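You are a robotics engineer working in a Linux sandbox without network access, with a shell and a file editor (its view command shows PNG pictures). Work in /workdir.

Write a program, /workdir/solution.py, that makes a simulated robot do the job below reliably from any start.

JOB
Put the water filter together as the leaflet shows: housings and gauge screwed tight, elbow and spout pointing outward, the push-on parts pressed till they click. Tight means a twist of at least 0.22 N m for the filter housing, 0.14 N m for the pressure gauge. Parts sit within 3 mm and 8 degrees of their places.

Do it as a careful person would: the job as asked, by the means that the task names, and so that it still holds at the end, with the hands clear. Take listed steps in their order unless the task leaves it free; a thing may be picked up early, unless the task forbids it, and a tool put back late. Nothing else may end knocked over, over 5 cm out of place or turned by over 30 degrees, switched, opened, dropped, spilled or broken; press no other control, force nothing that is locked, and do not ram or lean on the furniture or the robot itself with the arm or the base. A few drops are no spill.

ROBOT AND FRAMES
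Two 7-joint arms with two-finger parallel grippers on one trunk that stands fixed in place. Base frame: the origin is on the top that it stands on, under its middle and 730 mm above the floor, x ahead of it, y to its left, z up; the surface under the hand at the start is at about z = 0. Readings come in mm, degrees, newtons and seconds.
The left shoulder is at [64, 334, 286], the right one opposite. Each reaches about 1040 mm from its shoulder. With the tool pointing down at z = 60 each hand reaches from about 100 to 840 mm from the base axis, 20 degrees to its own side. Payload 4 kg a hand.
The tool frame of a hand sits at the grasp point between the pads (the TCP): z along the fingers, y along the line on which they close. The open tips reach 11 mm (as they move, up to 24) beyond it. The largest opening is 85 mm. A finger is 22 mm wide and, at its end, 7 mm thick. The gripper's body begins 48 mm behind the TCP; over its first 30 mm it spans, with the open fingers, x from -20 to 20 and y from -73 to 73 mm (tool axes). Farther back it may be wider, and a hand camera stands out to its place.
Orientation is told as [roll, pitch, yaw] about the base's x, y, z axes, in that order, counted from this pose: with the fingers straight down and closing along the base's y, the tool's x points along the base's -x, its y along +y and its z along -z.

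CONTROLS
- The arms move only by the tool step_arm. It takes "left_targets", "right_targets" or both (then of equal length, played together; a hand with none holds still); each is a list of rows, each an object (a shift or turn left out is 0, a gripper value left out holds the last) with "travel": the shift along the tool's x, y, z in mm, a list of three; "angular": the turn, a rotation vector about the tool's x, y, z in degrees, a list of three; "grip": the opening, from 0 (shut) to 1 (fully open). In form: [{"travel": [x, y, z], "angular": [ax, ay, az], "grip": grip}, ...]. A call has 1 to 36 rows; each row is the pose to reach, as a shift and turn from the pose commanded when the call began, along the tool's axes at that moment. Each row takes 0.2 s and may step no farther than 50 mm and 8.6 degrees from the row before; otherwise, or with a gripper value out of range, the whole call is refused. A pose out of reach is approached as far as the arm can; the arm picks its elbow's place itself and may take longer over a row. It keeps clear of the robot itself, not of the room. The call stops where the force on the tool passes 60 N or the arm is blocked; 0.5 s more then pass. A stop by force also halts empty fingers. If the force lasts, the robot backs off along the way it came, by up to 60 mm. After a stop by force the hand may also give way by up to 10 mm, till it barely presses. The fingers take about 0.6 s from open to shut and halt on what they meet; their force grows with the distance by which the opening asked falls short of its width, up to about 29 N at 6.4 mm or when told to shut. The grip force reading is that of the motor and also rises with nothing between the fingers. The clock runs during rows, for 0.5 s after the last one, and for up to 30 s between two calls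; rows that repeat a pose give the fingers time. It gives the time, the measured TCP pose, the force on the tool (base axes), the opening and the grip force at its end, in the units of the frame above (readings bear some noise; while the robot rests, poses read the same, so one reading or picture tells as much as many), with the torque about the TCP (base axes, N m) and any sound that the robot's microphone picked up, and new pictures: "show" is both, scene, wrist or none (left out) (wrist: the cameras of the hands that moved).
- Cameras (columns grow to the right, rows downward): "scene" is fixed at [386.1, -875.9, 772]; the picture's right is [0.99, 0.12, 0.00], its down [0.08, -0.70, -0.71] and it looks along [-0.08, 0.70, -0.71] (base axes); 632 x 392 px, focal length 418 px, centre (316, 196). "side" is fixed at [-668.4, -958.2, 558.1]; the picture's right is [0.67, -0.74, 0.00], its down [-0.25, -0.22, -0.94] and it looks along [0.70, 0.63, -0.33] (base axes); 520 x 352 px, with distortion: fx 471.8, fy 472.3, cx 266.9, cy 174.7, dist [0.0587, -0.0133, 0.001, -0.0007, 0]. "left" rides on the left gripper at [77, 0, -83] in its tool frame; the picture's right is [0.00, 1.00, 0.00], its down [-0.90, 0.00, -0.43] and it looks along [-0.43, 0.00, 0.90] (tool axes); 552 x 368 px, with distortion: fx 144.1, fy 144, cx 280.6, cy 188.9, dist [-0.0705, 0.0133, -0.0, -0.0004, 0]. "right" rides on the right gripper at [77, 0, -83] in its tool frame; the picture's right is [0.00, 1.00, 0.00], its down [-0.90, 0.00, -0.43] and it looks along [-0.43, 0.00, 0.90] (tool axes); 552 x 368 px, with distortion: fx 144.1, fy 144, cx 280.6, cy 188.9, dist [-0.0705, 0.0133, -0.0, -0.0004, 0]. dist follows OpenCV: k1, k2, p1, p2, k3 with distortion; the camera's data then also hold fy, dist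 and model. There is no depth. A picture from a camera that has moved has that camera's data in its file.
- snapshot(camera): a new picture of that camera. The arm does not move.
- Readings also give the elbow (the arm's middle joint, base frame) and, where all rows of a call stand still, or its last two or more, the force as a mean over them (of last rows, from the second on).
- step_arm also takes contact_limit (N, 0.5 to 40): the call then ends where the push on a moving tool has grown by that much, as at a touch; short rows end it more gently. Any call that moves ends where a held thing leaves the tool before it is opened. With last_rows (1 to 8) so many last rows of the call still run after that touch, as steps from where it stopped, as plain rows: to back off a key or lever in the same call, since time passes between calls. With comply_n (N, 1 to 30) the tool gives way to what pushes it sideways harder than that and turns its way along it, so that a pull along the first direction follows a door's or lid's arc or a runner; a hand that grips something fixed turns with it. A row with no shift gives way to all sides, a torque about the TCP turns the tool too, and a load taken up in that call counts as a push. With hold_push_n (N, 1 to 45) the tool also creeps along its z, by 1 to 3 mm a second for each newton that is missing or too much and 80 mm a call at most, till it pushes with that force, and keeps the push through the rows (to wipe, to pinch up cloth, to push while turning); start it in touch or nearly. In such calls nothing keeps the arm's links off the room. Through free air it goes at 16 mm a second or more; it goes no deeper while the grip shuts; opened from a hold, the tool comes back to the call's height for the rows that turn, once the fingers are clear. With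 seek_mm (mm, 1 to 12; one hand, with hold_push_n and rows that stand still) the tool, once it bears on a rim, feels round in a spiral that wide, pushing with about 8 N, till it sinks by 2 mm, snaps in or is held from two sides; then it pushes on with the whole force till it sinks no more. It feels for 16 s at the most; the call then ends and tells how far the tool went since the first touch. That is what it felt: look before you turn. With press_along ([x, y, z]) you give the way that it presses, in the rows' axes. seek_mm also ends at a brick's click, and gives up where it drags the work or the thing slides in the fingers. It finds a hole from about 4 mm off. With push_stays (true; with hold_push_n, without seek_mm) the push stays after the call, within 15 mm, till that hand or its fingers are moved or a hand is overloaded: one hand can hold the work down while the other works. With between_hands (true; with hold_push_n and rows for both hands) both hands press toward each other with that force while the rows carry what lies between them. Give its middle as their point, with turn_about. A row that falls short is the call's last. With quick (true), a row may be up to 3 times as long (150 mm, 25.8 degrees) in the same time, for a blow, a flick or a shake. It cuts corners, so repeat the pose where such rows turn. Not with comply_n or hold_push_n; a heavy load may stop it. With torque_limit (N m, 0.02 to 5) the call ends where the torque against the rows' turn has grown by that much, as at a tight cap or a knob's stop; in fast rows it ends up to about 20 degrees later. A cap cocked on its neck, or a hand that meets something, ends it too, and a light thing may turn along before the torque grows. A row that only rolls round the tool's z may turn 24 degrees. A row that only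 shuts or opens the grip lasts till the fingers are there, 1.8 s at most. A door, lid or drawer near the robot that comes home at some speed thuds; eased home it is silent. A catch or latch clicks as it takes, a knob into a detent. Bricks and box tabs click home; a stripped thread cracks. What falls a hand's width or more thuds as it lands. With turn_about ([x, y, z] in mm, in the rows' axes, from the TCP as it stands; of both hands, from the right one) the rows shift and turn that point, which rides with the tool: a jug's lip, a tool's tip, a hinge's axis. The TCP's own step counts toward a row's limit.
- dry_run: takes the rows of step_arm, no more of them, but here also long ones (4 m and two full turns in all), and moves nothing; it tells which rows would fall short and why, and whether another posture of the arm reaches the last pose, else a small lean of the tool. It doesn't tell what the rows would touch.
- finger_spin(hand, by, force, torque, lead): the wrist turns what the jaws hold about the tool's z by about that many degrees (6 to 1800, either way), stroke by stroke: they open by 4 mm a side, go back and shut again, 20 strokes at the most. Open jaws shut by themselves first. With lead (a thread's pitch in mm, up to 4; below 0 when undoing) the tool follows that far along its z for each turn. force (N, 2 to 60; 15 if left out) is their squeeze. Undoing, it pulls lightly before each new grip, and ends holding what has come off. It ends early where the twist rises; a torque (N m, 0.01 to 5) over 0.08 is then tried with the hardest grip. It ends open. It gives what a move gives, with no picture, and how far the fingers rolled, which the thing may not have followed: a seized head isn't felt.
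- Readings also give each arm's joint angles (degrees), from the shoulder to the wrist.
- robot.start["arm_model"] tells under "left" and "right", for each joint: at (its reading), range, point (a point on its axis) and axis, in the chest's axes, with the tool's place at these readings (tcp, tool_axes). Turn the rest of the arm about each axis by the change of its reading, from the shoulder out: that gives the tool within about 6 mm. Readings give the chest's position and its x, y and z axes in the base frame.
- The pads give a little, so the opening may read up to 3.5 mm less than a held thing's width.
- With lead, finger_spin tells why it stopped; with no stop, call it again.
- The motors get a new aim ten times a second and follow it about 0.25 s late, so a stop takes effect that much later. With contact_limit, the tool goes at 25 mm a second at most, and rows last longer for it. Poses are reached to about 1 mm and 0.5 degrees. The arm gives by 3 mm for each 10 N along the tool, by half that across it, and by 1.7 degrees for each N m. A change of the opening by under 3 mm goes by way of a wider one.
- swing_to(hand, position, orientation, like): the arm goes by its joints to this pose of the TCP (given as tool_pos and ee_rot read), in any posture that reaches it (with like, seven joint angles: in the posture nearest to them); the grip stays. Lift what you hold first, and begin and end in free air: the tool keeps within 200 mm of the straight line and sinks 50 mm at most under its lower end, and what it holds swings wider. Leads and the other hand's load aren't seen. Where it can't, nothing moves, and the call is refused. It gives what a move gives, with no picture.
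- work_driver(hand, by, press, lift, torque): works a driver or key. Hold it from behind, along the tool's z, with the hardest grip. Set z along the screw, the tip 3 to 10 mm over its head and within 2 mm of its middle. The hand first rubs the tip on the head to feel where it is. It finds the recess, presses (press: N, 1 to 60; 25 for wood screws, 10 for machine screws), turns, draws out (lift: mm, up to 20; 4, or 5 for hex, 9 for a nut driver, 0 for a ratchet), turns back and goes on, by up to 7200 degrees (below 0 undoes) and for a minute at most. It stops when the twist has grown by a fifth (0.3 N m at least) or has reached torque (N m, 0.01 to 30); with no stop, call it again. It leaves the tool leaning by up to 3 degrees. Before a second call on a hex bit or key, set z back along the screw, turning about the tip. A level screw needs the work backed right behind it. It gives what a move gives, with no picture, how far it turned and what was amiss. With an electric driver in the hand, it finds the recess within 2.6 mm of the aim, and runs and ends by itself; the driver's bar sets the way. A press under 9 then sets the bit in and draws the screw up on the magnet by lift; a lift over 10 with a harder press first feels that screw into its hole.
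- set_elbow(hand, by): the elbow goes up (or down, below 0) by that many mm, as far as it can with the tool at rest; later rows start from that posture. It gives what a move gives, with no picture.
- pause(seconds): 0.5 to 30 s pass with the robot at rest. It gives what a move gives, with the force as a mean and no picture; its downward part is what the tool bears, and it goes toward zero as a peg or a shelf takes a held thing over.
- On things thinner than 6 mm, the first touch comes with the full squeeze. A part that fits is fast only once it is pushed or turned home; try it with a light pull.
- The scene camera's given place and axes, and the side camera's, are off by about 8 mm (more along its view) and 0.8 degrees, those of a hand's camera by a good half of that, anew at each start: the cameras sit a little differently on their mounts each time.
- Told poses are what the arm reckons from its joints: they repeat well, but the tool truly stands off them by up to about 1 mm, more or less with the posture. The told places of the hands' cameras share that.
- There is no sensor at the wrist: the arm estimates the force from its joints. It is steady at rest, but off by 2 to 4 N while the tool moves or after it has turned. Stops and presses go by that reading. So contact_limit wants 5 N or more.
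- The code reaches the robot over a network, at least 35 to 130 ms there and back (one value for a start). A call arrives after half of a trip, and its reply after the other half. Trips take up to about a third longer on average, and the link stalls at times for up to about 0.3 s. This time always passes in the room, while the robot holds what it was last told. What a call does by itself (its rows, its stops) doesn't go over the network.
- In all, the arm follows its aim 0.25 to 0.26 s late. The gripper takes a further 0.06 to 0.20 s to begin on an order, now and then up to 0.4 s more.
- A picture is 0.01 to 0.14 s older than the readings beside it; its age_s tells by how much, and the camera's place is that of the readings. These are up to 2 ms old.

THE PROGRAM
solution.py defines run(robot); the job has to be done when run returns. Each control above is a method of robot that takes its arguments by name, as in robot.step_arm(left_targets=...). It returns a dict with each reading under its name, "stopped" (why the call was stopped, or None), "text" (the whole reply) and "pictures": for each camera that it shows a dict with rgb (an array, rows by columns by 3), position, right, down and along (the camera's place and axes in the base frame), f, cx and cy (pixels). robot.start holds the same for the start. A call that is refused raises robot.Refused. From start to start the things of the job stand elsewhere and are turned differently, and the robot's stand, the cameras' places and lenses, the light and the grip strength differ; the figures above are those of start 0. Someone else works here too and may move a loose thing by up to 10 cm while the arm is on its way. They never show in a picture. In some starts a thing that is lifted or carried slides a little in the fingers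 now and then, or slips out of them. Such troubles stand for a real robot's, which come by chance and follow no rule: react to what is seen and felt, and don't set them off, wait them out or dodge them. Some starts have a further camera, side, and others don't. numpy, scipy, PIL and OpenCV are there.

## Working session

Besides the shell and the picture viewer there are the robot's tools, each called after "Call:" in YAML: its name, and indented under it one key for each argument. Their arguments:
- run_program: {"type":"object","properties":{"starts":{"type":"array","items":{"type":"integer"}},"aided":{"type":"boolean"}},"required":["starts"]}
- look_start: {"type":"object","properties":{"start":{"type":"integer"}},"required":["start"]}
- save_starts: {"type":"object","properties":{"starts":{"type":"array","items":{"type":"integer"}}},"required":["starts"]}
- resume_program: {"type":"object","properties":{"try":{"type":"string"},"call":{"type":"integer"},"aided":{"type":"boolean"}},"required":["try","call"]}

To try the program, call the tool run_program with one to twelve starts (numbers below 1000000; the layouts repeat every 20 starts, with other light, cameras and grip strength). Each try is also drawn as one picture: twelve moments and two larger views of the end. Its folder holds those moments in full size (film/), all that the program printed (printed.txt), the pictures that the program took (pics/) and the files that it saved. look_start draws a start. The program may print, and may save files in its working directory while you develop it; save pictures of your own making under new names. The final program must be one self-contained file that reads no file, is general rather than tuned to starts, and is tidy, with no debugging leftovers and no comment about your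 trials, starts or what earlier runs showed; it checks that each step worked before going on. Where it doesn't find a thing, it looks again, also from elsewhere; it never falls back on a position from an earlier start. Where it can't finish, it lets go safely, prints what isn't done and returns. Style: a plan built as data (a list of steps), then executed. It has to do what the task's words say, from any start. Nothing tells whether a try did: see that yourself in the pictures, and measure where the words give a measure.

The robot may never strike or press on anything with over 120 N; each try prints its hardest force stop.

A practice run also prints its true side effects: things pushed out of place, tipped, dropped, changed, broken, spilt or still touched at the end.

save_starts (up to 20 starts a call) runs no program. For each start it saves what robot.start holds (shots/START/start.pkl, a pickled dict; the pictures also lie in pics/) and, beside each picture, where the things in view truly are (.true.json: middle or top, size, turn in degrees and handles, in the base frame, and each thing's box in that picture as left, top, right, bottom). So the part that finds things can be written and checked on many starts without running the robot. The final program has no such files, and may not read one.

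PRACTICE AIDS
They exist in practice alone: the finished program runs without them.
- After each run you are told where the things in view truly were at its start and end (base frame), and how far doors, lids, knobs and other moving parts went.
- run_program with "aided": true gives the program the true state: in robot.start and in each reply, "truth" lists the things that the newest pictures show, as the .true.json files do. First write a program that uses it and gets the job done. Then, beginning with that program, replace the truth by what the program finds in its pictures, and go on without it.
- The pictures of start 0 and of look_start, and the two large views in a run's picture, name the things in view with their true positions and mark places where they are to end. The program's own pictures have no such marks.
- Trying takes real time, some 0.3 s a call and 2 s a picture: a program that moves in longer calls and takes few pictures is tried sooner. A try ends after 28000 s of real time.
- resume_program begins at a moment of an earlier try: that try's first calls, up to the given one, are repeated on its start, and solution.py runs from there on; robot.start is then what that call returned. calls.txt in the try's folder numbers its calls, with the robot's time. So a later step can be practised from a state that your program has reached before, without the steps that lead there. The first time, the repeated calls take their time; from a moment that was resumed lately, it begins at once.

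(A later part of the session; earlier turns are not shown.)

```bash
cd /workdir && cat src/45_finding.py src/47_fallen.py src/50_arms.py
```

```text
# ---------------------------------------------------------------- finding parts

# Ranges of a pixel's tones: its brightness beside that of the wood around, red over green, green over blue.
COLOURS = {"white": ((0.16, 9), (-0.06, 0.06), (-0.06, 0.08)),
           "grey": ((-0.25, 0.18), (-0.08, 0.03), (-0.1, 0.04)),
           "chrome": ((-9, 9), (-0.06, 0.07), (-0.08, 0.11)),
           "cream": ((-0.25, 9), (0, 0.11), (0, 0.17)),
           "black": ((-9, -0.5), (-0.06, 0.15), (-0.1, 0.22)),
           "blue": ((-9, 0.1), (-9, -0.04), (-9, -0.15)),
           "green": ((-9, 0.1), (-9, -0.15), (0.12, 9)),
           "red": ((-9, 9), (0.38, 9), (-0.1, 0.25)),
           "yellow": ((-0.1, 9), (0, 0.28), (0.48, 9)),
           "brass": ((-9, 9), (0.08, 0.45), (0.52, 9))}


def per_view(function):
    """Keeps what a function has worked out from a view."""
    def remembered(view, *details):
        if (function, details) not in view.memory:
            view.memory[function, details] = function(view, *details)
        return view.memory[function, details]
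    return remembered


@per_view
def shades(view):
    tones = (view.tones() - view.camera.white).astype(np.float32)
    wood = bare_wood(view) * view.open + 1e-4
    tones[..., 0] -= cv2.GaussianBlur(wood * tones[..., 0], (0, 0), 20) / cv2.GaussianBlur(wood, (0, 0), 20)
    return tones


@per_view
def colour_map(view, colour):
    """How well each pixel matches a colour, from 0 to 1; "cord" is any thin dark line."""
    tones = shades(view)
    if colour == "cord":
        return np.clip(5 * cv2.morphologyEx(tones[..., 0], cv2.MORPH_BLACKHAT, np.ones((9, 9))) - 0.4, 0, 1)
    low, high = np.float32(COLOURS[colour]).T
    return np.clip(1 + (np.minimum(tones - low, high - tones) / np.float32([0.12, 0.04, 0.07])).min(2), 0, 1)


@per_view
def candidates(view, kind, level, cell=2.5):
    """Places at which one view shows something like the face of a part that stands on that level."""
    colour, inner, outer, height = kind.face
    eye = view.pose[:3, 3]
    reach = 1.9 * (eye[2] - level - height)
    if reach < 50:
        return []
    grid = lattice(*(eye[:2, None] + np.arange(-reach, reach, cell)), [level + height])[:, :, 0]
    pixels = view.project(grid)
    above = sample(colour_map(view, colour) * view.open, pixels)
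    radius = np.linalg.norm(lattice(*[np.arange(-40, 41, cell)] * 2), axis=2)
    face, around = (radius >= inner) & (radius <= outer), abs(radius - outer - 7) < 3
    score = cv2.filter2D(above, -1, face / face.sum() - around / around.sum())
    peaks = (score > 0.4) & (score == ndimage.maximum_filter(score, 11))
    return list(grid[peaks] - height * UP)


def likeness(view, kind, places, others):
    """For each place: how well its colours match a part's, and how good the view of it is."""
    def share(colour, offsets):
        points = places[:, None] + offsets
        pixels = view.project(points)
        shown = view.shows(pixels)
        for shapes, pose in others:
            shown &= ~hidden(shapes, eye, points.reshape(-1, 3), pose).reshape(shown.shape)
        return (sample(colour_map(view, colour), pixels) * shown).sum(1) / np.maximum(shown.sum(1), 1), shown.mean(1)

    colour, inner, outer, height = kind.face
    eye, ring = view.pose[:3, 3], circle(12)[0]
    face, shown = share(colour, ring * (inner + (outer - inner) * np.tile([[0.35], [0.65]], (6, 1))) + height * UP)
    around, _ = share(colour, ring * (outer + 6) + height * UP)
    ray = eye - places - height * UP
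    steep = np.clip(1.7 - 0.7 * np.hypot(ray[:, 0], ray[:, 1]) / np.maximum(ray[:, 2], 1), 0, 1)
    return np.maximum(face - 0.7 * around, 0), shown ** 2 * steep * np.minimum(320 / np.linalg.norm(ray, axis=1), 1)


def flank_match(views, kind, place):
    """How well the side of a part at that place has the colour of its kind."""
    matches, weights = [0], [0.2]
    for view in views:
        ray = view.pose[:3, 3] - place - 50 * UP
        pixels = view.project(place + kind.radius * unit(ray * (1, 1, 0)) + np.outer((30, 45, 60), UP))
        matches.append(sample(colour_map(view, kind.flank), pixels).mean())
        breadth = np.clip(2 * (np.hypot(*ray[:2]) - 35) / ray[2], 0, 1)
        weights.append(view.shows(pixels).all() * breadth * min(350 / np.linalg.norm(ray), 1) ** 3)
    return np.average(matches, weights=weights)


def arm_match(views, kind, pose):
    """How well a part's arm, at this pose, stands out by its colour."""
    if not kind.arm:
        return 0
    colour, near, far, height = kind.arm
    points = carry(pose, lattice(np.linspace(near, far, 8), (-11, 0, 11), [height]))[:, :, 0]
    return np.mean([sample(colour_map(view, colour) * view.open, view.project(points)) @ (-0.3, 1, -0.3)
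                    for view in views])


def fit_standing(views, kind, pose, others=()):
    """Fits an upright part near a pose, trying its headings."""
    if kind.period:
        turned = [pose @ turn(z=yaw) for yaw in range(0, kind.period, 5 if kind.arm else 10)]
        turned.sort(key=lambda guess: -arm_match(views, kind, guess))
        tries = [fit(views, kind.shapes, guess, (3, 3, 0, 0, 0, 4), (3, 2), others) for guess in turned[:9]]
        pose = max(tries, key=lambda found: found[1] + 0.3 * arm_match(views, kind, found[0]))[0]
    return fit(views, kind.shapes, pose, (4, 4, 0, 0, 0, 6 * bool(kind.period)), (3, 2, 2), others)


def sightings(views, kind, level, allowed, others):
    """Parts of a kind that the views agree on, as (belief, pose); allowed tells where they can be."""
    places = np.array([place for view in views for place in candidates(view, kind, level)]).reshape(-1, 3)
    places = places[allowed(places)]
    if not len(places):
        return []
    match, weight = np.array([likeness(view, kind, places, others) for view in views]).transpose(1, 2, 0)
    agreed = (match * weight).sum(1) / (weight.sum(1) + 0.5)
    found = []
    while agreed.max() > 0.3 and len(found) < 8:
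        best = agreed.argmax()
        clear = [views[i] for i in np.argsort(-weight[best] * match[best])[:5] if weight[best, i] > 0]
        pose, _ = fit_standing(clear, kind, shift(*places[best]), others)
        support = np.mean([fit([view], kind.shapes, pose, (2, 2, 0, 0, 0, 0), (3, 2), others)[1] for view in clear[:3]])
        belief = agreed[best] * support * (flank_match(views, kind, pose[:3, 3]) if kind.flank else 1)
        found.append((belief, pose))
        agreed[np.linalg.norm(places - places[best], axis=1) < 20] = 0
    return found


# ---------------------------------------------------------------- finding parts that have fallen over

class Body:
    """A part as it shows from any side.

    sections are its radii and heights from the underside up; the one at index shown has the colour.
    rests are the ways in which it can lie, each as a tilt and the bearing of its arm from straight down.
    """

    def __init__(self, sections, colour, shown=0, bore=0, rests=((90, 0),), arm=(), shapes=None):
        tops = [top for _, top in sections]
        self.sections = [Cylinder(radius, bottom, top) for (radius, top), bottom in zip(sections, [0, *tops])]
        self.shapes = shapes or [*self.sections, *arm] + [rim(bore, 0)] * (bore > 0)
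        self.colour, self.shown, self.bore, self.rests = colour, self.sections[shown], bore, rests
        self.centre = (self.shown.bottom + self.shown.top) / 2 * UP

    def at_rest(self, angle):
        """Its pose on the table at a tilt, with the centre of its coloured section above the origin."""
        pose = turn(y=angle) @ shift(*-self.centre)
        corners = [(section.radius, 0, z) for section in self.sections for z in (section.bottom, section.top)]
        return shift(z=-carry(pose, corners)[:, 2].min()) @ pose


BODIES = {**{kind: Body([(18, 16), (17.4, 82), (18, 90), (5.7, 97.5)], colour, 1, 6.5)
             for kind, colour in ((WHITE, "white"), (BLACK, "black"), (GREEN, "green"))},
          HOUSING: Body([(28, 16), (26, 104), (27.7, 124)], "white", 2, 24.2),
          SPOUT: Body([(12.6, 22), (10.3, 137)], "chrome", 1, 7, ((91, 84), (91, -84)), SPOUT.shapes[2:]),
          ELBOW: Body([(15.4, 39.5)], "chrome", 0, 11, ((90, 74), (90, -74), (90, 180), (135, 0)), ELBOW.shapes[2:]),
          VALVE: Body([(8, 20), (3, 31)], "brass", shapes=VALVE.shapes),
          SCREEN: Body([(6.9, 24)], "chrome"),
          GAUGE: Body([(11.3, 12), (17.7, 28)], "chrome", 1, 0, ((40, 0), (90, 0), (180, 0))),
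          CAP: Body([(11.5, 12), (21.3, 15)], "blue", 1, 6.5, ((50, 0), (180, 0))),
          MARKER: Body([(16.7, 14)], "yellow", 0, 6.3, ((90, 0), (180, 0))),
          KNOB: Body([(13.8, 18)], "red", 0, 3.5, ((90, 0), (180, 0)))}


def colour_plan(views, colour, grid, others):
    """How well the views agree that the points of a grid have a colour."""
    total, weights = 0, 0.1
    for view in views:
        pixels, ray = view.project(grid), view.pose[:3, 3] - grid
        weight = view.shows(pixels) * np.clip(250 * ray[..., 2] / (ray ** 2).sum(2), 0, 1) ** 3
        seen = weight > 0.02
        for shapes, pose in others:
            seen[seen] = ~hidden(shapes, view.pose[:3, 3], grid[seen], pose)
        total, weights = total + seen * weight * sample(colour_map(view, colour), pixels), weights + seen * weight
    return total / weights


def patches(plan, length, width, cell):
    """For each cell of a plan: how well an oblong patch around it stands out, and at which heading."""
    span = np.arange(-32, 33) * cell
    scores, yaws = [], np.arange(0, 180, 6 if length > 50 else 15)
    for yaw in yaws:
        x, y, _ = np.moveaxis(carry(turn(z=-yaw), lattice(span, span, [0])[:, :, 0]), 2, 0)
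        outside = np.maximum(abs(x) - length / 2, abs(y) - width / 2)
        face, around = outside < 0, abs(outside - 8) < 3
        scores.append(cv2.filter2D(plan, -1, face / face.sum() - around / around.sum()))
    return np.max(scores, 0), yaws[np.argmax(scores, 0)]


def fit_lying(views, kind, pose, others, reaches=(4, 3, 2, 2)):
    """Refines the pose of a part that lies.  Several views also tell whether it is propped up on something."""
    frame = shift(*Part(kind, pose).middle()) @ turn(z=np.degrees(np.arctan2(pose[1, 2], pose[0, 2])))
    propped = 3 * (len(views) > 1)

    def moved(p):
        return frame @ nudge(p[:6]) @ inverse(frame) @ pose @ turn(z=p[6])

    p, support = align(views, BODIES[kind].shapes, lambda p, view: inverse(view.pose) @ moved(p),
                       (4, 4, propped, 0, propped, 8, propped * bool(kind.arm)), reaches, others)
    return moved(p), support


def shows_bore(view, body, pose):
    """Whether the middle of a part's underside is darker than the face around it."""
    ring = circle(8)[0]
    middle, face = (sample(shades(view)[..., 0], view.project(carry(pose, ring * radius))).mean()
                    for radius in (body.bore / 3, body.bore + 3))
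    return middle < face - 0.15


def lying_sightings(views, kind, level, allowed, others, cell=2.5):
    """Like sightings, for parts that have fallen over."""
    body, found = BODIES[kind], []
    eyes = np.array([view.pose[:3, 3] for view in views])
    spans = [np.arange(min(eyes[:, i] - 1.3 * eyes[:, 2]), max(eyes[:, i] + 1.3 * eyes[:, 2]), cell) for i in (0, 1)]
    grid = lattice(*spans, [level])[:, :, 0]
    plan = colour_plan(views, body.colour, grid + min(kind.width, kind.height) / 2 * UP, others)
    for angle, roll in body.rests:
        rest, shown = body.at_rest(angle), body.shown
        length = abs(rest[0, ::2]) @ (2 * shown.radius, shown.top - shown.bottom)
        score, yaws = patches(plan, length, 2 * shown.radius, cell)
        peaks = (score > 0.3) & (score == ndimage.maximum_filter(score, 11))
        peaks[peaks] = allowed(grid[peaks])
        for match, yaw, *place in sorted(zip(score[peaks], yaws[peaks], *grid[peaks].T))[-3:]:
            near = [views[i] for i in np.linalg.norm(eyes - place, axis=1).argsort()[:3]]
            guesses = [shift(*place) @ turn(z=yaw + more) @ rest @ turn(z=roll) @ shift(z=along)
                       for more in range(0, 360, 360 if angle == 180 else 180 if kind.height > 50 else 30)
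                       for along in ((-8, 0, 8) if length > 50 else (0,))]
            pose, _ = max((fit_lying(near, kind, guess, others, (4, 2)) for guess in guesses), key=lambda f: f[1])
            pose, support = fit_lying(near, kind, pose, others)
            if angle == 180 and body.bore:
                support *= 2 * shows_bore(near[0], body, pose)
            found.append((match * support, pose))
    return found


# ---------------------------------------------------------------- the arms

SHORTEST_SPAN, LONGEST_SPAN = 256, 715      # from shoulder to wrist
CLEAR_HEIGHT = 178                          # above all the parts


class Trouble(Exception):
    """Something did not work as planned."""


class DeadEnd(Trouble):
    """Trying again would do harm."""


def tool_pose(point, yaw, lean=0):
    """The fingers down at a point, the camera towards yaw and the wrist leaning that way."""
    return shift(*point) @ turn(z=yaw) @ turn(y=lean) @ turn(x=180)


class Hand:
    def __init__(self, robot, side):
        self.robot, self.side = robot, side
        self.sounds = []
        self.held = None    # a Part, with its pose in the tool's frame
        self.grasp = None
        self.released = None    # its pose and its load when it last let go
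        self.unreached = []
        self.note(robot.start)
        model = robot.start["arm_model"][side]
        points = np.array([*model["point"], model["tcp"]])
        self.shoulder = robot.start["chest position"] + points[0] * (1, 1, 0)
        self.upper_arm, self.forearm, self.length = np.linalg.norm(np.diff(points[1::2], axis=0), axis=1)
        self.sense = np.sign(model["axis"][0][2])
        self.camera = Camera(robot.start["pictures"][side], self.pose)

    def note(self, reply):
        pose = shift(*reply[self.side + "_tool_pos"])
        pose[:3, :3] = Rotation.from_euler("xyz", reply[self.side + "_ee_rot"], degrees=True).as_matrix()
        self.pose = pose @ FINGERS_DOWN
        self.width = reply[self.side + "_gripper_width"]
        self.sounds += re.findall("snap|pop|crack", str(reply.get("heard")))
        return reply

    def view(self, picture):
        return View(picture, self.camera, self.pose, self.width)

    def look(self):
        return self.view(self.robot.snapshot(camera=self.side)["pictures"][self.side])

    def wrist(self, pose):
        """From the shoulder to the wrist."""
        return pose[:3, 3] - self.length * pose[:3, 2] - self.shoulder

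    def stance(self, pose):
        """The arm's bearing and level reach, and the tool's roll, pitch and side lean in the arm's plane."""
        x, y, _ = self.wrist(pose)
        bearing = np.degrees(np.arctan2(y, x))
        local = turn(z=-bearing) @ pose @ turn(x=180)
        pitch, aside, roll = Rotation.from_matrix(local[:3, :3]).as_euler("YXZ", degrees=True)
        return bearing, np.hypot(x, y), roll, pitch, aside

    def passes(self, wrists):
        """How near the arm comes to the other arm's column with its wrist at these offsets from the shoulder."""
        way, column = wrists[..., :2], np.array([0, -2 * self.shoulder[1]])
        along = np.clip(way @ column / ((way ** 2).sum(-1) + 1), 0, 1)
        return np.linalg.norm(way * along[..., None] - column, axis=-1)

    def reaches(self, pose):
        wrist = self.wrist(pose)
        if not SHORTEST_SPAN < np.linalg.norm(wrist) < LONGEST_SPAN or self.passes(wrist) < 140:
            return False
        bearing, _, roll, _, aside = self.stance(pose)
        return abs(bearing) < 160 and abs(roll) + 1.5 * abs(aside) < 160

    def posture(self, pose):
        """Joint angles near those that reach a pose with the elbow up."""
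        bearing, out, roll, pitch, _ = self.stance(pose)
        a, b, rise = self.upper_arm, self.forearm, self.wrist(pose)[2]
        bend = np.arccos(np.clip((out ** 2 + rise ** 2 - a * a - b * b) / (2 * a * b), -1, 1))
        lift = np.arctan2(out, rise) - np.arctan2(b * np.sin(bend), a + b * np.cos(bend))
        lift, bend = np.degrees([lift, bend])
        return [self.sense * bearing, lift, 0, bend, 0, 180 + pitch - lift - bend, self.sense * roll]

    def spot(self, bearing, out, height, roll):
        point = carry(turn(z=bearing), (out, 0, height)) + self.shoulder * (1, 1, 0)
        return tool_pose(point, bearing + roll)

    def swing(self, goal):
        angles = Rotation.from_matrix((goal @ FINGERS_DOWN)[:3, :3]).as_euler("xyz", degrees=True)
        self.note(self.robot.swing_to(hand=self.side, position=goal[:3, 3].tolist(), orientation=angles.tolist(),
                                      like=list(map(float, self.posture(goal)))))
        self.check_load()

    def route(self, goal, pull):
        """Poses near the straight line but round the arm's own column, drawn up and towards the shoulder by pull."""
        (a, out_a, roll_a, *_), (b, out_b, roll_b, *_) = self.stance(self.pose), self.stance(goal)
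        heights, sweep = (self.pose[2, 3], goal[2, 3]), np.radians(abs(b - a)) + 0.01
        for share in np.linspace(0, 1, max(int(abs(b - a) / 45), pull > 0) + 2)[1:-1]:
            out = np.sin(sweep) / (np.sin(share * sweep) / out_b + np.sin(sweep - share * sweep) / out_a)
            bearing, height, roll = np.dot([(a, b), heights, (roll_a, roll_b)], (1 - share, share))
            yield self.spot(bearing, max(min(out, 560) * (sweep < 3) - pull, 260), height + 15 + pull / 2, roll)
        yield goal

    def travel(self, goal):
        """Through free air."""
        for pull in (0, 70, 140):
            self.rise()
            with suppress(self.robot.Refused):
                for pose in self.route(goal, pull):
                    self.swing(pose)
                break
        self.check_at(goal)

    def check_at(self, goal):
        if np.linalg.norm((self.pose - goal)[:3, 3]) > 4 or angle_between(self.pose, goal) > 4:
            self.unreached.append(goal)
            raise Trouble(f"the {self.side} hand did not get where it was sent")

    def play(self, rows, **options):
        reply = self.note(self.robot.step_arm(**{self.side + "_targets": rows}, **options))
        self.check_load()
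        return reply

    def move(self, goal, pace=45, width=None, **options):
        """In a straight line, by pace mm a row."""
        way = inverse(self.pose) @ goal
        travel, angular = way[:3, 3], rotation_vector(way)
        count = min(int(max(np.linalg.norm(travel) / pace, np.linalg.norm(angular) / 8)) + 1, 36)
        grip = {} if width is None else {"grip": min(width / 85, 1)}
        return self.play([{"travel": (k * travel).tolist(), "angular": (k * angular).tolist(), **grip}
                          for k in np.linspace(0, 1, count + 1)[1:]], **options)

    def lift(self, height, **options):
        return self.move(shift(z=height) @ self.pose, **options)

    def grip(self, width):
        self.play([{"grip": min(width / 85, 1)}])

    def press(self, force, **options):
        """Straight down."""
        return self.play([{"travel": [0, 0, 0]}] * 6, hold_push_n=force, press_along=(-self.pose[2, :3]).tolist(),
                         **options)

    def load(self):
        """The pose of the held part in the room."""
        return self.pose @ self.held.pose

    def tips(self):
        """The lowest edge of the finger tips."""
        return carry(self.pose, (np.copysign(11, -self.pose[2, 0]), 0, tip_reach(self.width)))

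    def check_load(self):
        if self.held and abs(self.width - self.grasp.width(self.held.kind)) > 4.5:
            kind, self.held = self.held.kind, None
            raise Trouble(f"the {kind.name} is not in the fingers")

    def rise(self):
        """Straight up, till the fingers and their load are above all the parts, however the hand turns."""
        below = max(np.linalg.norm(self.held.pose[:3, 3]) if self.held else 0, 20)
        if self.pose[2, 3] - below < CLEAR_HEIGHT - 5:
            self.lift(CLEAR_HEIGHT + below - self.pose[2, 3])

    def perch(self):
        """A pose out of the other arm's way."""
        return self.spot(55 * np.sign(self.shoulder[1]), 250, 480, 0)

    def parked(self):
        return np.linalg.norm((self.perch() - self.pose)[:3, 3]) < 10

    def park(self):
        if not self.parked():
            self.travel(self.perch())
```

```bash
cd /workdir && cat src/60_grasps.py src/70_bench.py
```

```text
# ---------------------------------------------------------------- choosing grasps

LEANS = 0, 8, -8, 15, -15, 22, -22, 30, -30
SIDE_LEANS = -55, -65, -78, -135, 46, 60, 78, 130       # for a part that has fallen over
SPIN_STEP = 10


@dataclass(frozen=True)
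class Grasp:
    """How a part sits in a hand; twist is the camera's bearing from the part's arm, if it has one."""
    hand: Hand
    lean: float
    twist: float

    def side_hold(self, kind):
        """How far the tips reach beyond a part's axis, and the heights on it between which they lie."""
        slope = np.radians(abs(self.lean))
        beyond = min(kind.width / 2 - 1.5 - 11 * abs(np.cos(slope)), kind.height / 14 + 1, 7)
        span = 2 * (11 * np.sin(slope) + beyond * abs(np.cos(slope)))
        if kind.height > 50:
            low = 0.53 * kind.height - span / 2
        elif abs(self.lean) < 90:
            low = 1
        else:
            low = max(section.top for section in BODIES[kind].sections if section.top - section.bottom > 5) - 1 - span
        return beyond, low, low + span

    def width(self, kind):
        if self.lean not in SIDE_LEANS:
            return kind.width
        _, low, high = self.side_hold(kind)
        return max(2 * section.radius for section in BODIES[kind].sections if section.top > low and section.bottom < high)

    def tool(self, part, spin):
        """The tool's pose on a part, spun about the part's axis.  A leaning pad takes it nearer its low corner."""
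        kind = part.kind
        if self.lean in SIDE_LEANS:
            beyond, low, high = self.side_hold(kind)
            aside, tips = 0, (low + high) / 2
        else:
            aside, beyond = 0.16 * self.lean, 0
            tips = max(kind.grip, 0.4 - part.pose[2, 3])
            tips += (11 - abs(aside)) * np.sin(np.radians(abs(self.lean))) * (kind.grip > 0)
        return (part.pose @ tool_pose(tips * UP, spin + self.twist, self.lean)
                @ shift(-aside, 0, beyond - tip_reach(self.width(kind))))


def grasps_for(part, hands):
    leans, twists = LEANS, (-20, 0, 20, 160, 180, 200)
    if part.lying():
        upward = np.degrees(np.arctan2(part.pose[2, 1], part.pose[2, 0]))
        leans, twists = LEANS + SIDE_LEANS, (upward, upward + 180)
    return [Grasp(*choice) for choice in product(hands, leans, twists if part.kind.arm else (0,))]


@dataclass
class Approach:
    """The best way to bring a grasp to a place; from that spin the hand can turn clockwise by sweep."""
    cost: float
    spin: float
    sweep: float = 0


def approaches(part, grasps, obstacles, unknown, play, turning=False):
    """The approach of each grasp that can reach a part, with the fingers open by play beyond it.

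    unknown(points) tells which points lie in space that has not been seen to be free.
    """
    kind, place = part.kind, part.middle()
    near = [shape for shape in obstacles if clearance([shape], place[None])[0] < 300]
    top = carry(part.pose, circle(8)[0] * kind.radius + kind.height * UP)

    def cost(grasp, spin):
        hand, tool = grasp.hand, grasp.tool(part, spin)
        lean = tilt(tool @ FINGERS_DOWN)
        if part.lying() and lean > 53:
            return np.inf
        if not (hand.reaches(tool) and hand.reaches(shift(z=CLEAR_HEIGHT - part.pose[2, 3]) @ tool)):
            return np.inf
        points = carry(tool, hand_points(kind.width + play))
        room = clearance(near, points).min()
        if room < (4 if turning else 2) or lean + tilt(part.pose) > 35 and points[:, 2].min() < 0.5:
            return np.inf
        blind = hidden(near, (tool @ hand.camera.mount)[:3, 3] + 30 * UP, top).mean()
        _, _, roll, _, aside = hand.stance(tool)
        cramped = max(220 - hand.passes(hand.wrist(tool)), 0) / 30
        failed = sum(4 + 12 * (abs(wrap(heading(pose) - heading(tool))) < 35)
                     for pose in hand.unreached if apart(pose, tool) < 40)
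        return (20 / min(room, 20) + 3 * blind + min(40 * unknown(points).mean(), 5) + cramped + failed
                + (lean / 18) ** 2 + (aside / 20) ** 2 + (roll / 200) ** 2)

    found = {}
    spins = -np.arange(0, 360, kind.period or SPIN_STEP)
    for grasp in grasps:
        costs = np.array([cost(grasp, spin) for spin in spins])
        ways = [Approach(c, spin) for c, spin in zip(costs, spins)]
        if turning:
            ways = [Approach(np.roll(costs, -i)[:n + 1].max() + 25 / n, spins[i], n * SPIN_STEP)
                    for i, n in product(range(len(spins)), range(3, 25))]
        best = min(ways, key=lambda way: way.cost)
        if np.isfinite(best.cost):
            found[grasp] = best
    return found


def best_grasp(source, target):
    """The cheapest grasp that both sets of approaches have, with its cost."""
    shared = [(source[grasp].cost + target[grasp].cost, grasp) for grasp in source if grasp in target]
    return min(shared, key=lambda found: found[0], default=(np.inf, None))


# ---------------------------------------------------------------- what is on the table

class Bench:
    """Keeps track of the base and the parts."""

    def __init__(self, robot):
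        self.robot = robot
        self.hands = [Hand(robot, "left"), Hand(robot, "right")]
        self.sighted = []       # the hands whose cameras are calibrated
        self.table = Table()
        self.base = None
        self.loose, self.rack, self.done = [], [], []
        self.places = []        # where the parts stood at first

    def parts(self):
        return self.loose + [Part(step.kind, step.pose(self.base)) for step in self.done]

    def missing(self):
        known = self.parts() + [hand.held for hand in self.hands if hand.held]
        return Counter(step.kind for step in PLAN) - Counter(part.kind for part in known)

    def plate(self):
        return Block((-140, -75, 0), (140, 75, PLATE), self.base)

    def fittings(self):
        return [Cylinder(23 if port in STATIONS else 14, 0, 55, self.base @ shift(*port))
                for port in (*STATIONS, INLET, PRESSURE, MONTH, FLOW, OUTLET)]

    def obstacles(self, part):
        """What stands around a part, leaving out what it goes on."""
        shapes = [shape for other in self.parts() if other is not part for shape in other.bulk()] + self.fittings()
        shapes = [shape for shape in shapes if apart(shape.place, part.pose) > 5]
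        return shapes + FIXTURES + self.rack + [self.plate()] * int(part.pose[2, 3] < PLATE - 3 or part.lying())

    def screens(self, part=None):
        """What may stand in the way of a view of a part, or of the base."""
        tall = [other for other in self.parts() if other.kind.height > 10 and not (part and apart(other.pose, part.pose) < 5)]
        return [(FIXTURES + [shape for other in tall for shape in other.bulk()], np.eye(4))]

    def unknown(self, shapes):
        """A test for points in space that has not been seen to be free, apart from that near some shapes."""
        heights = self.table.heights * (self.table.clearance(shapes + [self.plate()]) > 20)
        heights = ndimage.grey_dilation(ndimage.grey_opening(heights, 2), 3)
        return lambda points: points[:, 2] < self.table.at(heights, points)

    def approaches(self, part, play, turning=False, grasps=None):
        grasps, obstacles = grasps or grasps_for(part, self.sighted), self.obstacles(part)
        return approaches(part, grasps, obstacles, self.unknown(obstacles + part.bulk()), play, turning)

    def area(self):
        """The cells between the base and the parts; the leaflet and the wall stand outside them."""
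        corners = carry(self.base, lattice((-160, 160), (-100, 100), [0]).reshape(-1, 3))
        return self.table.hull([*corners, *self.places, *(part.pose[:3, 3] for part in self.loose)])

    def send(self, hand, goal):
        """Long ways lead over the base, so that they cut no corner of what stands around."""
        for other in self.hands:
            if other is not hand:
                other.park()
        hand.rise()
        if not hand.parked() and min(apart(*ends) for ends in combinations((hand.pose, self.base, goal), 2)) > 200:
            height, roll = max(hand.pose[2, 3], goal[2, 3]) + 10, hand.stance(goal)[2]
            hand.travel(self.above(hand, self.base[:3, 3], height, roll))
        hand.travel(goal)

    def lookouts(self, hand, height):
        """The cells above which a hand can hover with any roll."""
        wrists = self.table.grid + hand.wrist(tool_pose(height * UP, 0))
        return ((self.table.distance(hand.shoulder) > 230) & (np.linalg.norm(wrists, axis=2) < LONGEST_SPAN - 25)
                & (hand.passes(wrists) > 190) & (self.table.distance((-40, 0)) > 180) & (self.table.grid[..., 0] > 0))

    def above(self, hand, point, height, roll):
        """The pose nearest to a point at which a hand can hover."""
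        away = np.where(self.lookouts(hand, height), self.table.distance(point), np.inf)
        bearing, out, *_ = hand.stance(tool_pose(self.table.grid.reshape(-1, 3)[away.argmin()], 0))
        return hand.spot(bearing, out, height, roll)

    def set_up(self):
        """Finds the base, calibrates the hands' cameras on it, and then finds the parts."""
        pictures = self.robot.start["pictures"]
        views = [hand.view(pictures[hand.side]) for hand in self.hands]
        for attempt in self.base_views(views):
            self.base = find_base(attempt)
            if self.base is not None:
                break
        else:
            raise Trouble("the filter base was not found")
        for hand in sorted(self.hands, key=lambda hand: -apart(shift(*hand.shoulder), self.base)):
            views += self.calibrate(hand)
        if not self.sighted:
            raise Trouble("the hands' cameras could not be calibrated")
        views = [view for view in views if view.camera.white is not None]
        self.survey(views)
        for kind in self.missing().elements():
            self.search(kind, views, self.base, 600)
        self.places = [part.pose[:3, 3] for part in self.loose]

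    def base_views(self, first):
        """Views in which to look for the base, from further places as they are asked for."""
        yield first
        fixed = [picture for name, picture in self.robot.start["pictures"].items() if name in ("scene", "side")]
        yield [View(picture, Camera(picture)) for picture in fixed]
        for bearing, hand in product((-35, 10, 55), self.hands):
            self.send(hand, hand.spot(bearing * np.sign(hand.shoulder[1]), 320, 340, 0))
            yield [hand.look()]

    def calibrate(self, hand):
        views = []
        aside = np.cross(UP, unit(self.base[:3, 3] - hand.shoulder * (1, 1, 0)))
        sense = np.copysign(1, hand.stance(hand.pose)[2])
        for roll, offset in ((110, 60), (0, -100), (-110, 60)):
            self.send(hand, self.above(hand, self.base[:3, 3] + offset * aside, CLEAR_HEIGHT + 17, sense * roll))
            views.append(hand.look())
        base, support = calibrate(hand.camera, views, self.base)
        if support > 0.45:
            self.base = base
            self.sighted.append(hand)
            learn_colours(views, base)
        return views

    def vacant(self, level, room):
        """A test for places on the table, or on the base, that have this much room around them."""
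        top = ndimage.binary_dilation(self.table.margin(), iterations=3) | self.area()
        taken = FIXTURES + [shape for part in self.parts() for shape in part.footprint()]
        if level == PLATE:
            top, taken = self.table.clearance([self.plate()]) == 0, taken + self.fittings()
        else:
            taken.append(self.plate())
        return lambda places: self.table.at(top, places) & (clearance(taken, places * (1, 1, 0)) > room)

    def recognise(self, views, sure):
        """Adds the missing parts of which the views are that sure that they stand on the table or the rack."""
        for kind in KINDS:
            levels = (RACK_TOP, 0) if kind is RING else (0,)
            found = [sighting for level in levels if self.missing()[kind]
                     for sighting in sightings(views, kind, level, self.vacant(level, kind.radius - 4), self.screens())]
            for belief, pose in sorted(found, key=lambda sighting: -sighting[0]):
                if belief > sure and self.missing()[kind] and all(apart(pose, part.pose) > 20 for part in self.loose):
                    self.loose.append(Part(kind, pose))
        rings = [part.pose for part in self.loose if part.kind is RING and part.pose[2, 3] > RACK_TOP / 2]
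        if len(rings) > 1:
            along = np.degrees(np.arctan2(*(rings[1] - rings[0])[1::-1, 3]))
            self.rack = [Block((-10, -32, -RACK_TOP), (10, 32, 0), shift(*ring[:3, 3]) @ turn(z=along))
                         for ring in rings]

    def look_further(self, views, centre, radius, level):
        """Adds the view that shows most of what the others don't, around a pose and at that level."""
        table, height, options = self.table, 230 + 0.7 * level, []
        wanted = np.clip((radius + 100 - table.distance(centre[:3, 3])) / 250, 0, 1) * (table.margin() > 0)
        wanted = wanted * np.exp(-1.5 * sum(table.sight(view, level, 1.3) for view in views))
        safe = self.area() & (table.margin() > 60)
        for yaw in range(0, 360, 45):
            eye = carry(turn(z=yaw), self.hands[0].camera.mount[:3, 3])
            offsets = (lattice(*[range(-400, 401, table.CELL)] * 2, [0])[:, :, 0] - eye) @ turn(z=yaw)[:3, :2]
            field = np.exp(-((offsets / (0.5, 0.9) / (height - eye[2] - level)) ** 2).sum(2))
            gain = cv2.filter2D(wanted, -1, field) * safe
            for view in views:
                gain *= np.clip(table.distance(view.pose[:3, 3] - eye) / 100, 0.1, 1)
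            for hand in self.sighted:
                outward = unit((table.grid - hand.shoulder)[..., :2]) @ unit(eye[:2])
                own = gain * self.lookouts(hand, height) * (outward > -0.85) * (0.6 if hand.parked() else 1)
                options.append((own.max(), hand, tool_pose(table.grid.reshape(-1, 3)[own.argmax()] + height * UP, yaw)))
        gain, hand, pose = max(options, key=lambda option: option[0])
        if gain <= 0:
            raise Trouble("there is no place to look from")
        self.send(hand, pose)
        views.append(hand.look())
        table.take_in(views[-1])

    def survey(self, views):
        """Looks over the table from ever new places for the parts that stand on it."""
        for view in views:
            self.table.take_in(view)
        for sure in np.linspace(0.34, 0.28, 8):
            self.loose = []
            self.recognise(views, sure)
            if not self.missing():
                return
            self.look_further(views, self.base, 600, max(kind.height for kind in self.missing()))

    def close_views(self, part):
        """Views of a part from several sides, from as low as the things around it allow."""
        obstacles, place, options, views = self.obstacles(part) + part.bulk(), part.middle(), [], []
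        unknown = self.unknown(obstacles)
        for hand, yaw, height in product(self.sighted, range(0, 360, 30), (75, 120, 190)):
            pose = tool_pose(place + height * UP, yaw) @ shift(-35)
            high = shift(z=max(CLEAR_HEIGHT + 25 - pose[2, 3], 0)) @ pose
            points = carry(pose, hand_points(round(hand.width)))
            if hand.reaches(pose) and hand.reaches(high) and clearance(obstacles, points).min() > 15:
                options.append((height / 100 + 40 * unknown(points - 60 * UP).mean(), hand, high, pose))
        while options and len(views) < 3:
            cost, hand, high, pose = min(options, key=lambda option: option[0] + option[1].parked())
            if cost > 5:
                break
            options = [option for option in options if abs(wrap(heading(option[3]) - heading(pose))) > 75]
            self.send(hand, high)
            hand.move(pose)
            views.append(hand.look())
        return views

    def guesses(self, kind, views):
        """Parts of a kind that the views seem to show, standing or not, as (belief, part) with the best first."""
        found = []
        for level in (0, PLATE) + (RACK_TOP,) * (kind is RING):
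            found += sightings(views, kind, level, self.vacant(level, kind.radius - 6), self.screens())
            if kind in BODIES:
                found += lying_sightings(views, kind, level, self.vacant(level, 3), self.screens())
        return [(belief, Part(kind, pose)) for belief, pose in sorted(found, key=lambda guess: -guess[0])]

    def search(self, kind, views, centre, radius):
        """Looks for one part in ever wider circles, and takes a close look at whatever is like it."""
        checked = []
        for count in range(14):
            likely = [part for belief, part in self.guesses(kind, views) if belief > 0.26 - 0.01 * count
                      and all(np.linalg.norm(part.middle() - place) > 30 for place in checked)]
            if not likely:
                self.look_further(views, centre, min(radius + 70 * count, 650), kind.height / 2)
                continue
            checked.append(likely[0].middle())
            close = self.close_views(likely[0])
            views += close
            for belief, part in self.guesses(kind, close if len(close) > 1 else views)[:1]:
                if belief > 0.34 - 0.005 * count:
                    self.loose.append(part)
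                    return

    def unchanged(self, view, around):
        """Whether the parts near a pose still stand where they stood; those that don't are found again."""
        gone = []
        for part in (part for part in self.loose if not part.lying()):
            match, weight = likeness(view, part.kind, part.pose[None, :3, 3], self.screens(part))
            if apart(part.pose, around) < 200 and weight > 0.8 and match < 0.15 and self.spot(part, view) is None:
                gone.append(part)
        if gone:
            self.find_again(gone, view)
        return not gone

    def find_again(self, parts, view):
        self.loose = [part for part in self.loose if part not in parts]
        for part in parts:
            self.search(part.kind, [view], part.pose, 150)

    def spot(self, part, view):
        """The pose at which a view shows a part, if that is near the last one."""
        if part.lying():
            pose, support = fit_lying([view], part.kind, part.pose, self.screens(part))
            return pose if support > 0.35 else None
        pose, support = fit_standing([view], part.kind, part.pose, self.screens(part))
        match, _ = likeness(view, part.kind, pose[None, :3, 3], self.screens(part))
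        return pose if support > (0.3 if match > 0.15 else 0.5) else None

    def follow(self, part, view):
        """Measures a part anew; tells whether it is still about where it was."""
        pose = self.spot(part, view)
        if pose is None:
            self.find_again([part], view)
            return False
        before = part.pose
        part.pose = min((pose @ turn(z=yaw) for yaw in range(0, 360, part.kind.period or 360)),
                        key=lambda turned: angle_between(before, turned))
        return apart(before, pose) < 6 and angle_between(before, part.pose) < 12

    def follow_base(self, view, hand):
        """Measures the base anew; tells whether it is still about where it was."""
        others = self.screens() + ([(Part(hand.held.kind, hand.load()).bulk(), np.eye(4))] if hand.held else [])
        before = self.base
        pose, support = fit([view], BASE, before, (3, 3, 0, 0, 0, 1), others=others)
        for offset in ((0, 0), (-100, 100), (-100, -100), (100, 0)):
            if support < 0.36:
                self.send(hand, self.above(hand, before[:2, 3] + offset, 330, hand.stance(hand.pose)[2]))
                pose, support = spot_base(hand.look(), before)
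        if support < 0.36:
            raise Trouble("the filter base is not where it was")
        self.base = upright(pose)
        return apart(before, pose) < 6 and abs(wrap(heading(pose) - heading(before))) < 3
```

```bash
cd /workdir && cat src/80_work.py
```

```text
# ---------------------------------------------------------------- handling the parts

OPEN_TO_TAKE, OPEN_TO_LEAVE = 16, 8     # how much wider than a part the fingers open


def opening(kind, turning):
    """How far the fingers open on a part that is in place; they need more room to swing back round it."""
    return kind.width / 4 if turning else OPEN_TO_LEAVE


def resting_poses(kind, point, grasps):
    """The poses in which a part can be put down at a point: upright or, on the way to that, on its side."""
    for yaw in range(0, 360, 60) if kind.period else (0,):
        yield shift(*point) @ turn(z=yaw)
    for grasp in grasps:
        if abs(grasp.lean) > 70:
            outward = np.degrees(np.arctan2(*(point - grasp.hand.shoulder)[1::-1]))
            yield shift(*point) @ turn(z=outward) @ BODIES[kind].at_rest(85) @ turn(z=180 * (grasp.lean > 0) - grasp.twist)


def stopover(bench, kind, source, target=None):
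    """A free spot on which to put a part, from which it can be taken on to the target: (cost, grasp, pose)."""
    table = bench.table
    shapes = FIXTURES + bench.rack + [bench.plate()] + [shape for part in bench.loose for shape in part.bulk()]
    room = np.minimum(table.clearance(shapes), table.margin() - 20)
    merit = np.minimum(room, 110) - 0.05 * table.distance(bench.base[:3, 3])
    for ways in filter(None, (source, target)):
        best = min(ways, key=lambda grasp: ways[grasp].cost)
        handy, weight = (700, 1.5) if best.lean in SIDE_LEANS else (450, 0.5)
        merit -= weight * np.maximum(abs(table.distance(best.hand.shoulder) - handy) - 130, 0)
    merit[(room < kind.radius + 25) | ~bench.area()] = -np.inf
    found = [(np.inf, None, None)]
    for count in range(16):
        if not np.isfinite(merit.max()) or count >= (3 if kind.period else 8) and min(way[0] for way in found) < 60:
            break
        point = table.grid.reshape(-1, 3)[merit.argmax()]
        merit[table.distance(point) < 70] = -np.inf
        for pose in resting_poses(kind, point, source):
            part = Part(kind, pose)
            cost, grasp = best_grasp(source, bench.approaches(part, OPEN_TO_TAKE, grasps=list(source)))
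            if part.lying():
                cost += 100
            elif grasp and target:
                cost += min(best_grasp(bench.approaches(part, OPEN_TO_TAKE, grasps=list(target)), target)[0], 60)
            found.append((cost, grasp, pose))
    return min(found, key=lambda way: way[0])


def choose(bench, step):
    """The part to take for a step, the grasp and its spin, and where to stand it first if it needs a new grip."""
    if bench.missing()[step.kind]:
        hand = min(bench.sighted, key=Hand.parked)
        bench.search(step.kind, [hand.look()], hand.pose, 200)
    sources = {part: bench.approaches(part, OPEN_TO_TAKE) for part in bench.loose if part.kind is step.kind}
    if not sources:
        raise Trouble(f"no {step.kind.name} was found")
    target = bench.approaches(Part(step.kind, step.pose(bench.base)), opening(step.kind, step.thread), bool(step.thread))
    if not target:
        raise Trouble(f"the place of the {step.kind.name} is out of reach")
    routes = [(*best_grasp(source, target), None, part) for part, source in sources.items()]
    if min(route[0] for route in routes) > min(way.cost for way in target.values()) + 10:
        routes += [(*stopover(bench, step.kind, source, target), part) for part, source in sources.items() if source]
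    cost, grasp, stand, part = min(routes, key=lambda route: route[0])
    if not np.isfinite(cost):
        raise Trouble(f"the {step.kind.name} is out of reach")
    return part, grasp, sources[part][grasp].spin, stand


def take(bench, part, grasp, spin):
    """Picks a part up.  It is looked at all the way down; if it has moved, this gives up and returns False."""
    hand, kind = grasp.hand, part.kind
    just_above = (2 * kind.radius if part.lying() else kind.height - kind.grip) + 15

    def tool(above=0):
        return shift(z=above) @ grasp.tool(part, spin)

    bench.send(hand, tool(CLEAR_HEIGHT - part.pose[2, 3]))
    view = hand.look()
    bench.table.take_in(view)
    if not (bench.unchanged(view, part.pose) and bench.follow(part, view)):
        return False
    hand.move(tool(just_above), width=kind.width + OPEN_TO_TAKE)
    hand.check_at(tool(just_above))
    if not bench.follow(part, hand.look()):
        return False
    hand.move(tool(just_above - 10))
    hand.move(tool(), pace=5, contact_limit=10)
    aimed = part.pose
    if not bench.follow(part, hand.look()):
        return False
    if part.lying():
        part.pose = aimed
    hand.check_at(tool())
    hand.grip(0)
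    hand.held, hand.grasp = Part(kind, inverse(hand.pose) @ part.pose @ turn(z=spin)), grasp
    hand.held.pose[1, 3] = 0
    hand.check_load()
    bench.loose.remove(part)
    hand.rise()
    return True


def measure_load(hand, view):
    """Measures how the held part sits in the fingers; it may have slid or swung between the pads."""
    kind, pose = hand.held.kind, hand.held.pose
    level = tool_pose(carry(hand.pose, (0, 0, tip_reach(kind.width) - 8)), heading(hand.pose))
    pivot = inverse(hand.pose) @ level

    def moved(p):
        return pivot @ nudge(p) @ inverse(pivot) @ pose

    def placed(p, view):
        return inverse(view.camera.mount) @ moved(p)

    spin = 3 * bool(kind.arm)
    firm, firm_support = align([view], kind.shapes, placed, (1, 0.5, 0.1, 0, 0.1, spin), (3, 2, 2))
    slid, slid_support = align([view], kind.shapes, placed, (4, 0.5, 4, 0, 4, spin), (9, 7, 5, 4, 3, 2, 2))
    hand.held.pose = moved(slid if kind is RING or slid_support > firm_support + 0.2 else firm)


def bring(bench, hand, pose, turning=False):
    """Carries the held part high above a pose; returns its approach."""
    kind = hand.held.kind
    way = bench.approaches(Part(kind, pose), opening(kind, turning), turning, [hand.grasp]).get(hand.grasp)
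    if not way:
        raise Trouble(f"there is no room to put the {kind.name} down")
    bench.send(hand, shift(z=CLEAR_HEIGHT - pose[2, 3]) @ pose @ turn(z=way.spin) @ inverse(hand.held.pose))
    return way


def let_go(hand):
    kind, hand.released, hand.held = hand.held.kind, (hand.pose, hand.held), None
    hand.grip(kind.width + OPEN_TO_LEAVE)
    if hand.grasp.lean in SIDE_LEANS:
        hand.move(hand.pose @ shift(z=-kind.radius - 35), pace=10)
    hand.lift(kind.height - kind.grip + 25, pace=15)


def take_back(hand):
    """Grips the part that was let go last in the same way again."""
    tool, held = hand.released
    hand.move(shift(z=25) @ tool, width=held.kind.width + OPEN_TO_LEAVE)
    hand.move(tool, pace=5, contact_limit=10)
    hand.held = held
    hand.grip(0)


def stand_down(bench, hand, pose):
    """Stands the held part on the table."""
    kind = hand.held.kind
    pose = pose @ turn(z=bring(bench, hand, pose).spin)
    if not Part(kind, pose).lying():
        measure_load(hand, hand.look())
    hand.move(shift(z=12) @ pose @ inverse(hand.held.pose))
    hand.move(shift(z=-18) @ hand.pose, pace=2, contact_limit=6)
    let_go(hand)
    bench.loose.append(Part(kind, pose))


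def aim_offset(bench, hand, step, view):
    """How far off its place a view shows the socket or the cartridge on which a part goes."""
    below = [part for part in bench.parts()[len(bench.loose):] if apart(part.pose, step.pose(bench.base)) < 1]
    if step.kind is RING:
        shapes, pose = SOCKET, step.pose(bench.base, 0)
    elif step.kind is CAP:
        shapes, pose = below[-1].kind.shapes[1:], below[-1].pose
    else:
        return np.zeros(3)
    others = bench.screens(Part(step.kind, pose)) + [(BODIES[CAP].shapes, hand.load())] * (step.kind is CAP)
    seen, support = fit([view], shapes, pose, (2, 2, 0, 0, 0, 0), (3, 2, 2), others)
    return (seen - pose)[:3, 3] * (support > 0.4)


def line_up(bench, hand, step):
    """Brings the held part just above its place on the base, by sight; returns the approach."""
    for _ in range(3):
        way = bring(bench, hand, step.pose(bench.base), bool(step.thread))
        for above in (15, 4, 4, 4):
            view = hand.look()
            measure_load(hand, view)
            if not bench.follow_base(view, hand):
                break
            aim = shift(*aim_offset(bench, hand, step, view)) @ step.pose(bench.base, step.mouth + above)
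            close = above < 15 and apart(hand.load(), aim) < 2.5
            tool = aim @ turn(z=way.spin) @ inverse(hand.held.pose)
            hand.move(tool)
            hand.check_at(tool)
            if close:
                return way
    raise Trouble(f"the {step.kind.name} could not be lined up")


def peck(hand, aim):
    """A part that has caught on a rim is lifted and set down at ever new spots round the aim, till it sinks."""
    caught = hand.pose[2, 3]
    spots = lattice(range(-3, 4), range(-3, 4)).reshape(-1, 2) @ ((0.8, 0), (0.4, 0.7))
    for spot in sorted(spots, key=np.linalg.norm)[:37]:
        hand.lift(5)
        hand.move(shift(*spot, caught + 1.5 - aim[2, 3]) @ aim)
        hand.move(shift(*spot, caught - 3.5 - aim[2, 3]) @ aim, pace=2)
        if hand.pose[2, 3] < caught - 1.7:
            return True
        caught = hand.pose[2, 3]
    return False


def put_on(hand, step):
    """Lowers the held part to its seat or to the start of its thread; on a frail part it stops short of the seat."""
    hand.sounds.clear()
    aim = hand.pose
    rest = step.seat + (step.thread[0] * step.thread[1] if step.thread else 5 * step.frail)
    end = aim[2, 3] - min(hand.load()[2, 3] - rest, hand.tips()[2] - PLATE)
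    for _ in range(4):
        hand.lift(end - 1.5 - hand.pose[2, 3], pace=1.5 if step.frail else 3, contact_limit=6)
        if not step.frail:
            hand.press(7)
        if hand.pose[2, 3] < end + 3:
            return
        if not peck(hand, aim):
            break
    raise Trouble(f"the {step.kind.name} does not go on")


def ease_over(bench, hand, step):
    """A ring that catches on its socket's rim swings up between the pads, so it is shifted towards its raised side."""
    for depth in (3.5, 6):
        hand.lift(step.mouth - depth - hand.load()[2, 3], pace=1.5, contact_limit=6)
        before = hand.load()
        pose, _ = fit([hand.look()], step.kind.shapes, before, (0.3, 0.3, 0.3, 0, 10, 0), others=[(BASE, bench.base)])
        hand.held.pose = inverse(hand.pose) @ pose
        raised = (before - pose)[:2, 2]
        if np.linalg.norm(raised) < 0.05:
            return
        hand.move(shift(*1.3 * unit(raised)) @ hand.pose)


def press_till_click(hand, travel):
    """Goes down in small steps, so that the push ends with the click."""
    before = len(hand.sounds)
    for _ in range(travel):
        hand.lift(-1)
        if hand.sounds[before:]:
            break
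    hand.lift(travel + 5)


def tap(hand, top):
    """Presses on a point with the edge of the shut fingers."""
    hand.grip(0)
    if tilt(hand.pose @ FINGERS_DOWN) < 4:
        hand.move(max(hand.pose @ turn(y=5), hand.pose @ turn(y=-5), key=hand.reaches))
    hand.move(shift(*(top + 3 * UP - hand.tips())) @ hand.pose, pace=10)
    press_till_click(hand, 11)


def fit_gently(bench, hand, step):
    """Drops a part onto a frail one and taps it home.

    A frail part that has unlatched does not latch again under its load, so that is lifted off and used to press it.
    """
    held = hand.held
    for _ in range(6):
        line_up(bench, hand, step)
        put_on(hand, step)
        seated = shift(z=step.seat - hand.load()[2, 3]) @ hand.pose
        if not hand.sounds:
            let_go(hand)
        if not hand.sounds:
            tap(hand, carry(seated @ held.pose, step.kind.height * UP))
        if "snap" in hand.sounds:
            if "pop" in hand.sounds:
                print(f"Not done: the part under the {step.kind.name} has unlatched.")
            return
        if not hand.held:
            hand.released = seated, held
            take_back(hand)
        hand.lift(step.mouth + 6 - hand.load()[2, 3], pace=3)
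        for height in (step.mouth + 6, step.mouth + 2):
            hand.move(shift(z=height - step.seat) @ seated @ shift(y=8))
        press_till_click(hand, 9)
    raise Trouble(f"the {step.kind.name} does not click home")


def click_home(hand, step):
    for force in (12, 20):
        if hand.sounds[-1:] != ["snap"]:
            hand.press(force)
    if hand.sounds[-1:] != ["snap"]:
        raise Trouble(f"the {step.kind.name} does not click home")
    top = carry(hand.load(), step.kind.height * UP)
    let_go(hand)
    for _ in range(3):
        if "pop" in hand.sounds:
            hand.sounds.clear()
            tap(hand, top)


def stroke(hand, held, angle, sink, **options):
    """Turns the hand clockwise about a part's axis while it sinks; returns how far it turned, and if it was stopped."""
    start = hand.pose
    down, about, pace = -held.pose[:3, 2], held.pose[:3, 3], 8
    if tilt(held.pose @ FINGERS_DOWN) < 2:
        down, about, pace = UP, np.zeros(3), 16 if angle > 0 else 24
    rows = [{"travel": (k * sink * down).tolist(), "angular": (k * angle * down).tolist()}
            for k in np.linspace(0, 1, int(abs(angle) / pace) + 2)[1:]]
    stopped = hand.play(rows, turn_about=about.tolist(), **options)["stopped"]
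    return angle / 2 + wrap(heading(start) - heading(hand.pose) - angle / 2), bool(stopped)


def screw_tight(hand, step, sweep):
    """Turns the held part down its thread, stroke by stroke.

    Returns True when the twist stops the hand twice running, and False when the fingers have turned well beyond
    the thread's end: they slip on a part only when it is tighter than need be.
    """
    pitch, turns, torque = step.thread
    held, first = hand.held, hand.pose
    total, stops = 0, 0
    while total < 360 * (turns + 2.5):
        turned, stopped = stroke(hand, held, sweep, pitch * sweep / 360, torque_limit=torque)
        total += turned
        stops = stops * (turned < 30) + 1 if stopped else 0
        if stops >= 2 and total > 360 * turns - 300:
            return True
        if stops == 6:
            break
        hand.held = None
        hand.grip(step.kind.width + opening(step.kind, True))
        if stopped and turned < sweep - 35:
            turned = 0
        stroke(hand, held, -turned, 0)
        hand.move(shift(z=-pitch * min(total / 360, turns)) @ first)
        hand.held = held
        hand.grip(0)
    return False


def check_seated(bench, hand, step):
    """Looks at a part that has been let go; one that stands proud or askew is taken back."""
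    kind, view, others = step.kind, hand.look(), bench.screens() + [(BASE, bench.base)]
    tool, held = hand.released
    home = shift(*(tool @ held.pose)[:2, 3], step.seat) @ turn(z=heading(step.pose(bench.base)))
    spread = (1, 1, 5, 6 * step.swings, 6 * step.swings, 4 * bool(kind.arm))
    fits = [fit([view], kind.shapes, shift(z=proud) @ home, spread, others=others) for proud in (0, 9)]
    pose, support = fits[fits[1][1] > fits[0][1] + 0.1]
    if 0 < support < 0.2:
        raise Trouble(f"the {kind.name} is not on its place")
    if support > 0.45 and (pose[2, 3] > step.seat + 4.5 or abs(wrap(heading(pose) - heading(home))) > 7):
        take_back(hand)
        raise Trouble(f"the {kind.name} does not sit right")


def screw_on(bench, hand, step):
    way = line_up(bench, hand, step)
    put_on(hand, step)
    try:
        tight = screw_tight(hand, step, way.sweep)
        let_go(hand)
        if not tight:
            check_seated(bench, hand, step)
    except (Trouble, bench.robot.Refused) as trouble:
        hand.held = None
        hand.grip(step.kind.width + OPEN_TO_LEAVE)
        raise DeadEnd(trouble) from trouble


def fetch(bench, step):
    """Takes a part for a step, with a new grip on the way if need be; returns the hand that has it."""
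    for _ in range(8):
        part, grasp, spin, stand = choose(bench, step)
        if take(bench, part, grasp, spin):
            if stand is None:
                return grasp.hand
            stand_down(bench, grasp.hand, stand)
    raise Trouble(f"the {step.kind.name} could not be picked up")


def fit_part(bench, hand, step):
    if step.frail:
        fit_gently(bench, hand, step)
    elif step.thread:
        screw_on(bench, hand, step)
        return
    else:
        line_up(bench, hand, step)
        if step.swings:
            ease_over(bench, hand, step)
        put_on(hand, step)
        if step.clicks:
            click_home(hand, step)
        else:
            hand.press(3)
            let_go(hand)
    check_seated(bench, hand, step)


def back_off(bench):
    """Lifts the hands clear and stands what they hold on the table."""
    for hand in bench.hands:
        if hand.held:
            hand.lift(20, pace=3)
            hand.rise()
            cost, _, pose = stopover(bench, hand.held.kind, {hand.grasp: Approach(0, 0)})
            if not np.isfinite(cost):
                raise DeadEnd(f"there is no room to put the {hand.held.kind.name} down")
            stand_down(bench, hand, pose)
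        hand.rise()


def carry_out(bench, step):
    for attempts_left in reversed(range(4)):
        try:
            back_off(bench)
            fit_part(bench, fetch(bench, step), step)
            return
        except (Trouble, bench.robot.Refused) as trouble:
            if isinstance(trouble, DeadEnd) or not attempts_left:
                raise


def run(robot):
    bench = Bench(robot)
    try:
        bench.set_up()
        for step in PLAN[len(bench.done):]:
            carry_out(bench, step)
            bench.done.append(step)
    except (Trouble, robot.Refused) as trouble:
        print(f"Stopped: {trouble}. Not done:", ", ".join(step.kind.name for step in PLAN[len(bench.done):]))
    with suppress(Trouble, robot.Refused):
        back_off(bench)
    for hand in bench.hands:
        with suppress(Trouble, robot.Refused):
            hand.park()
```

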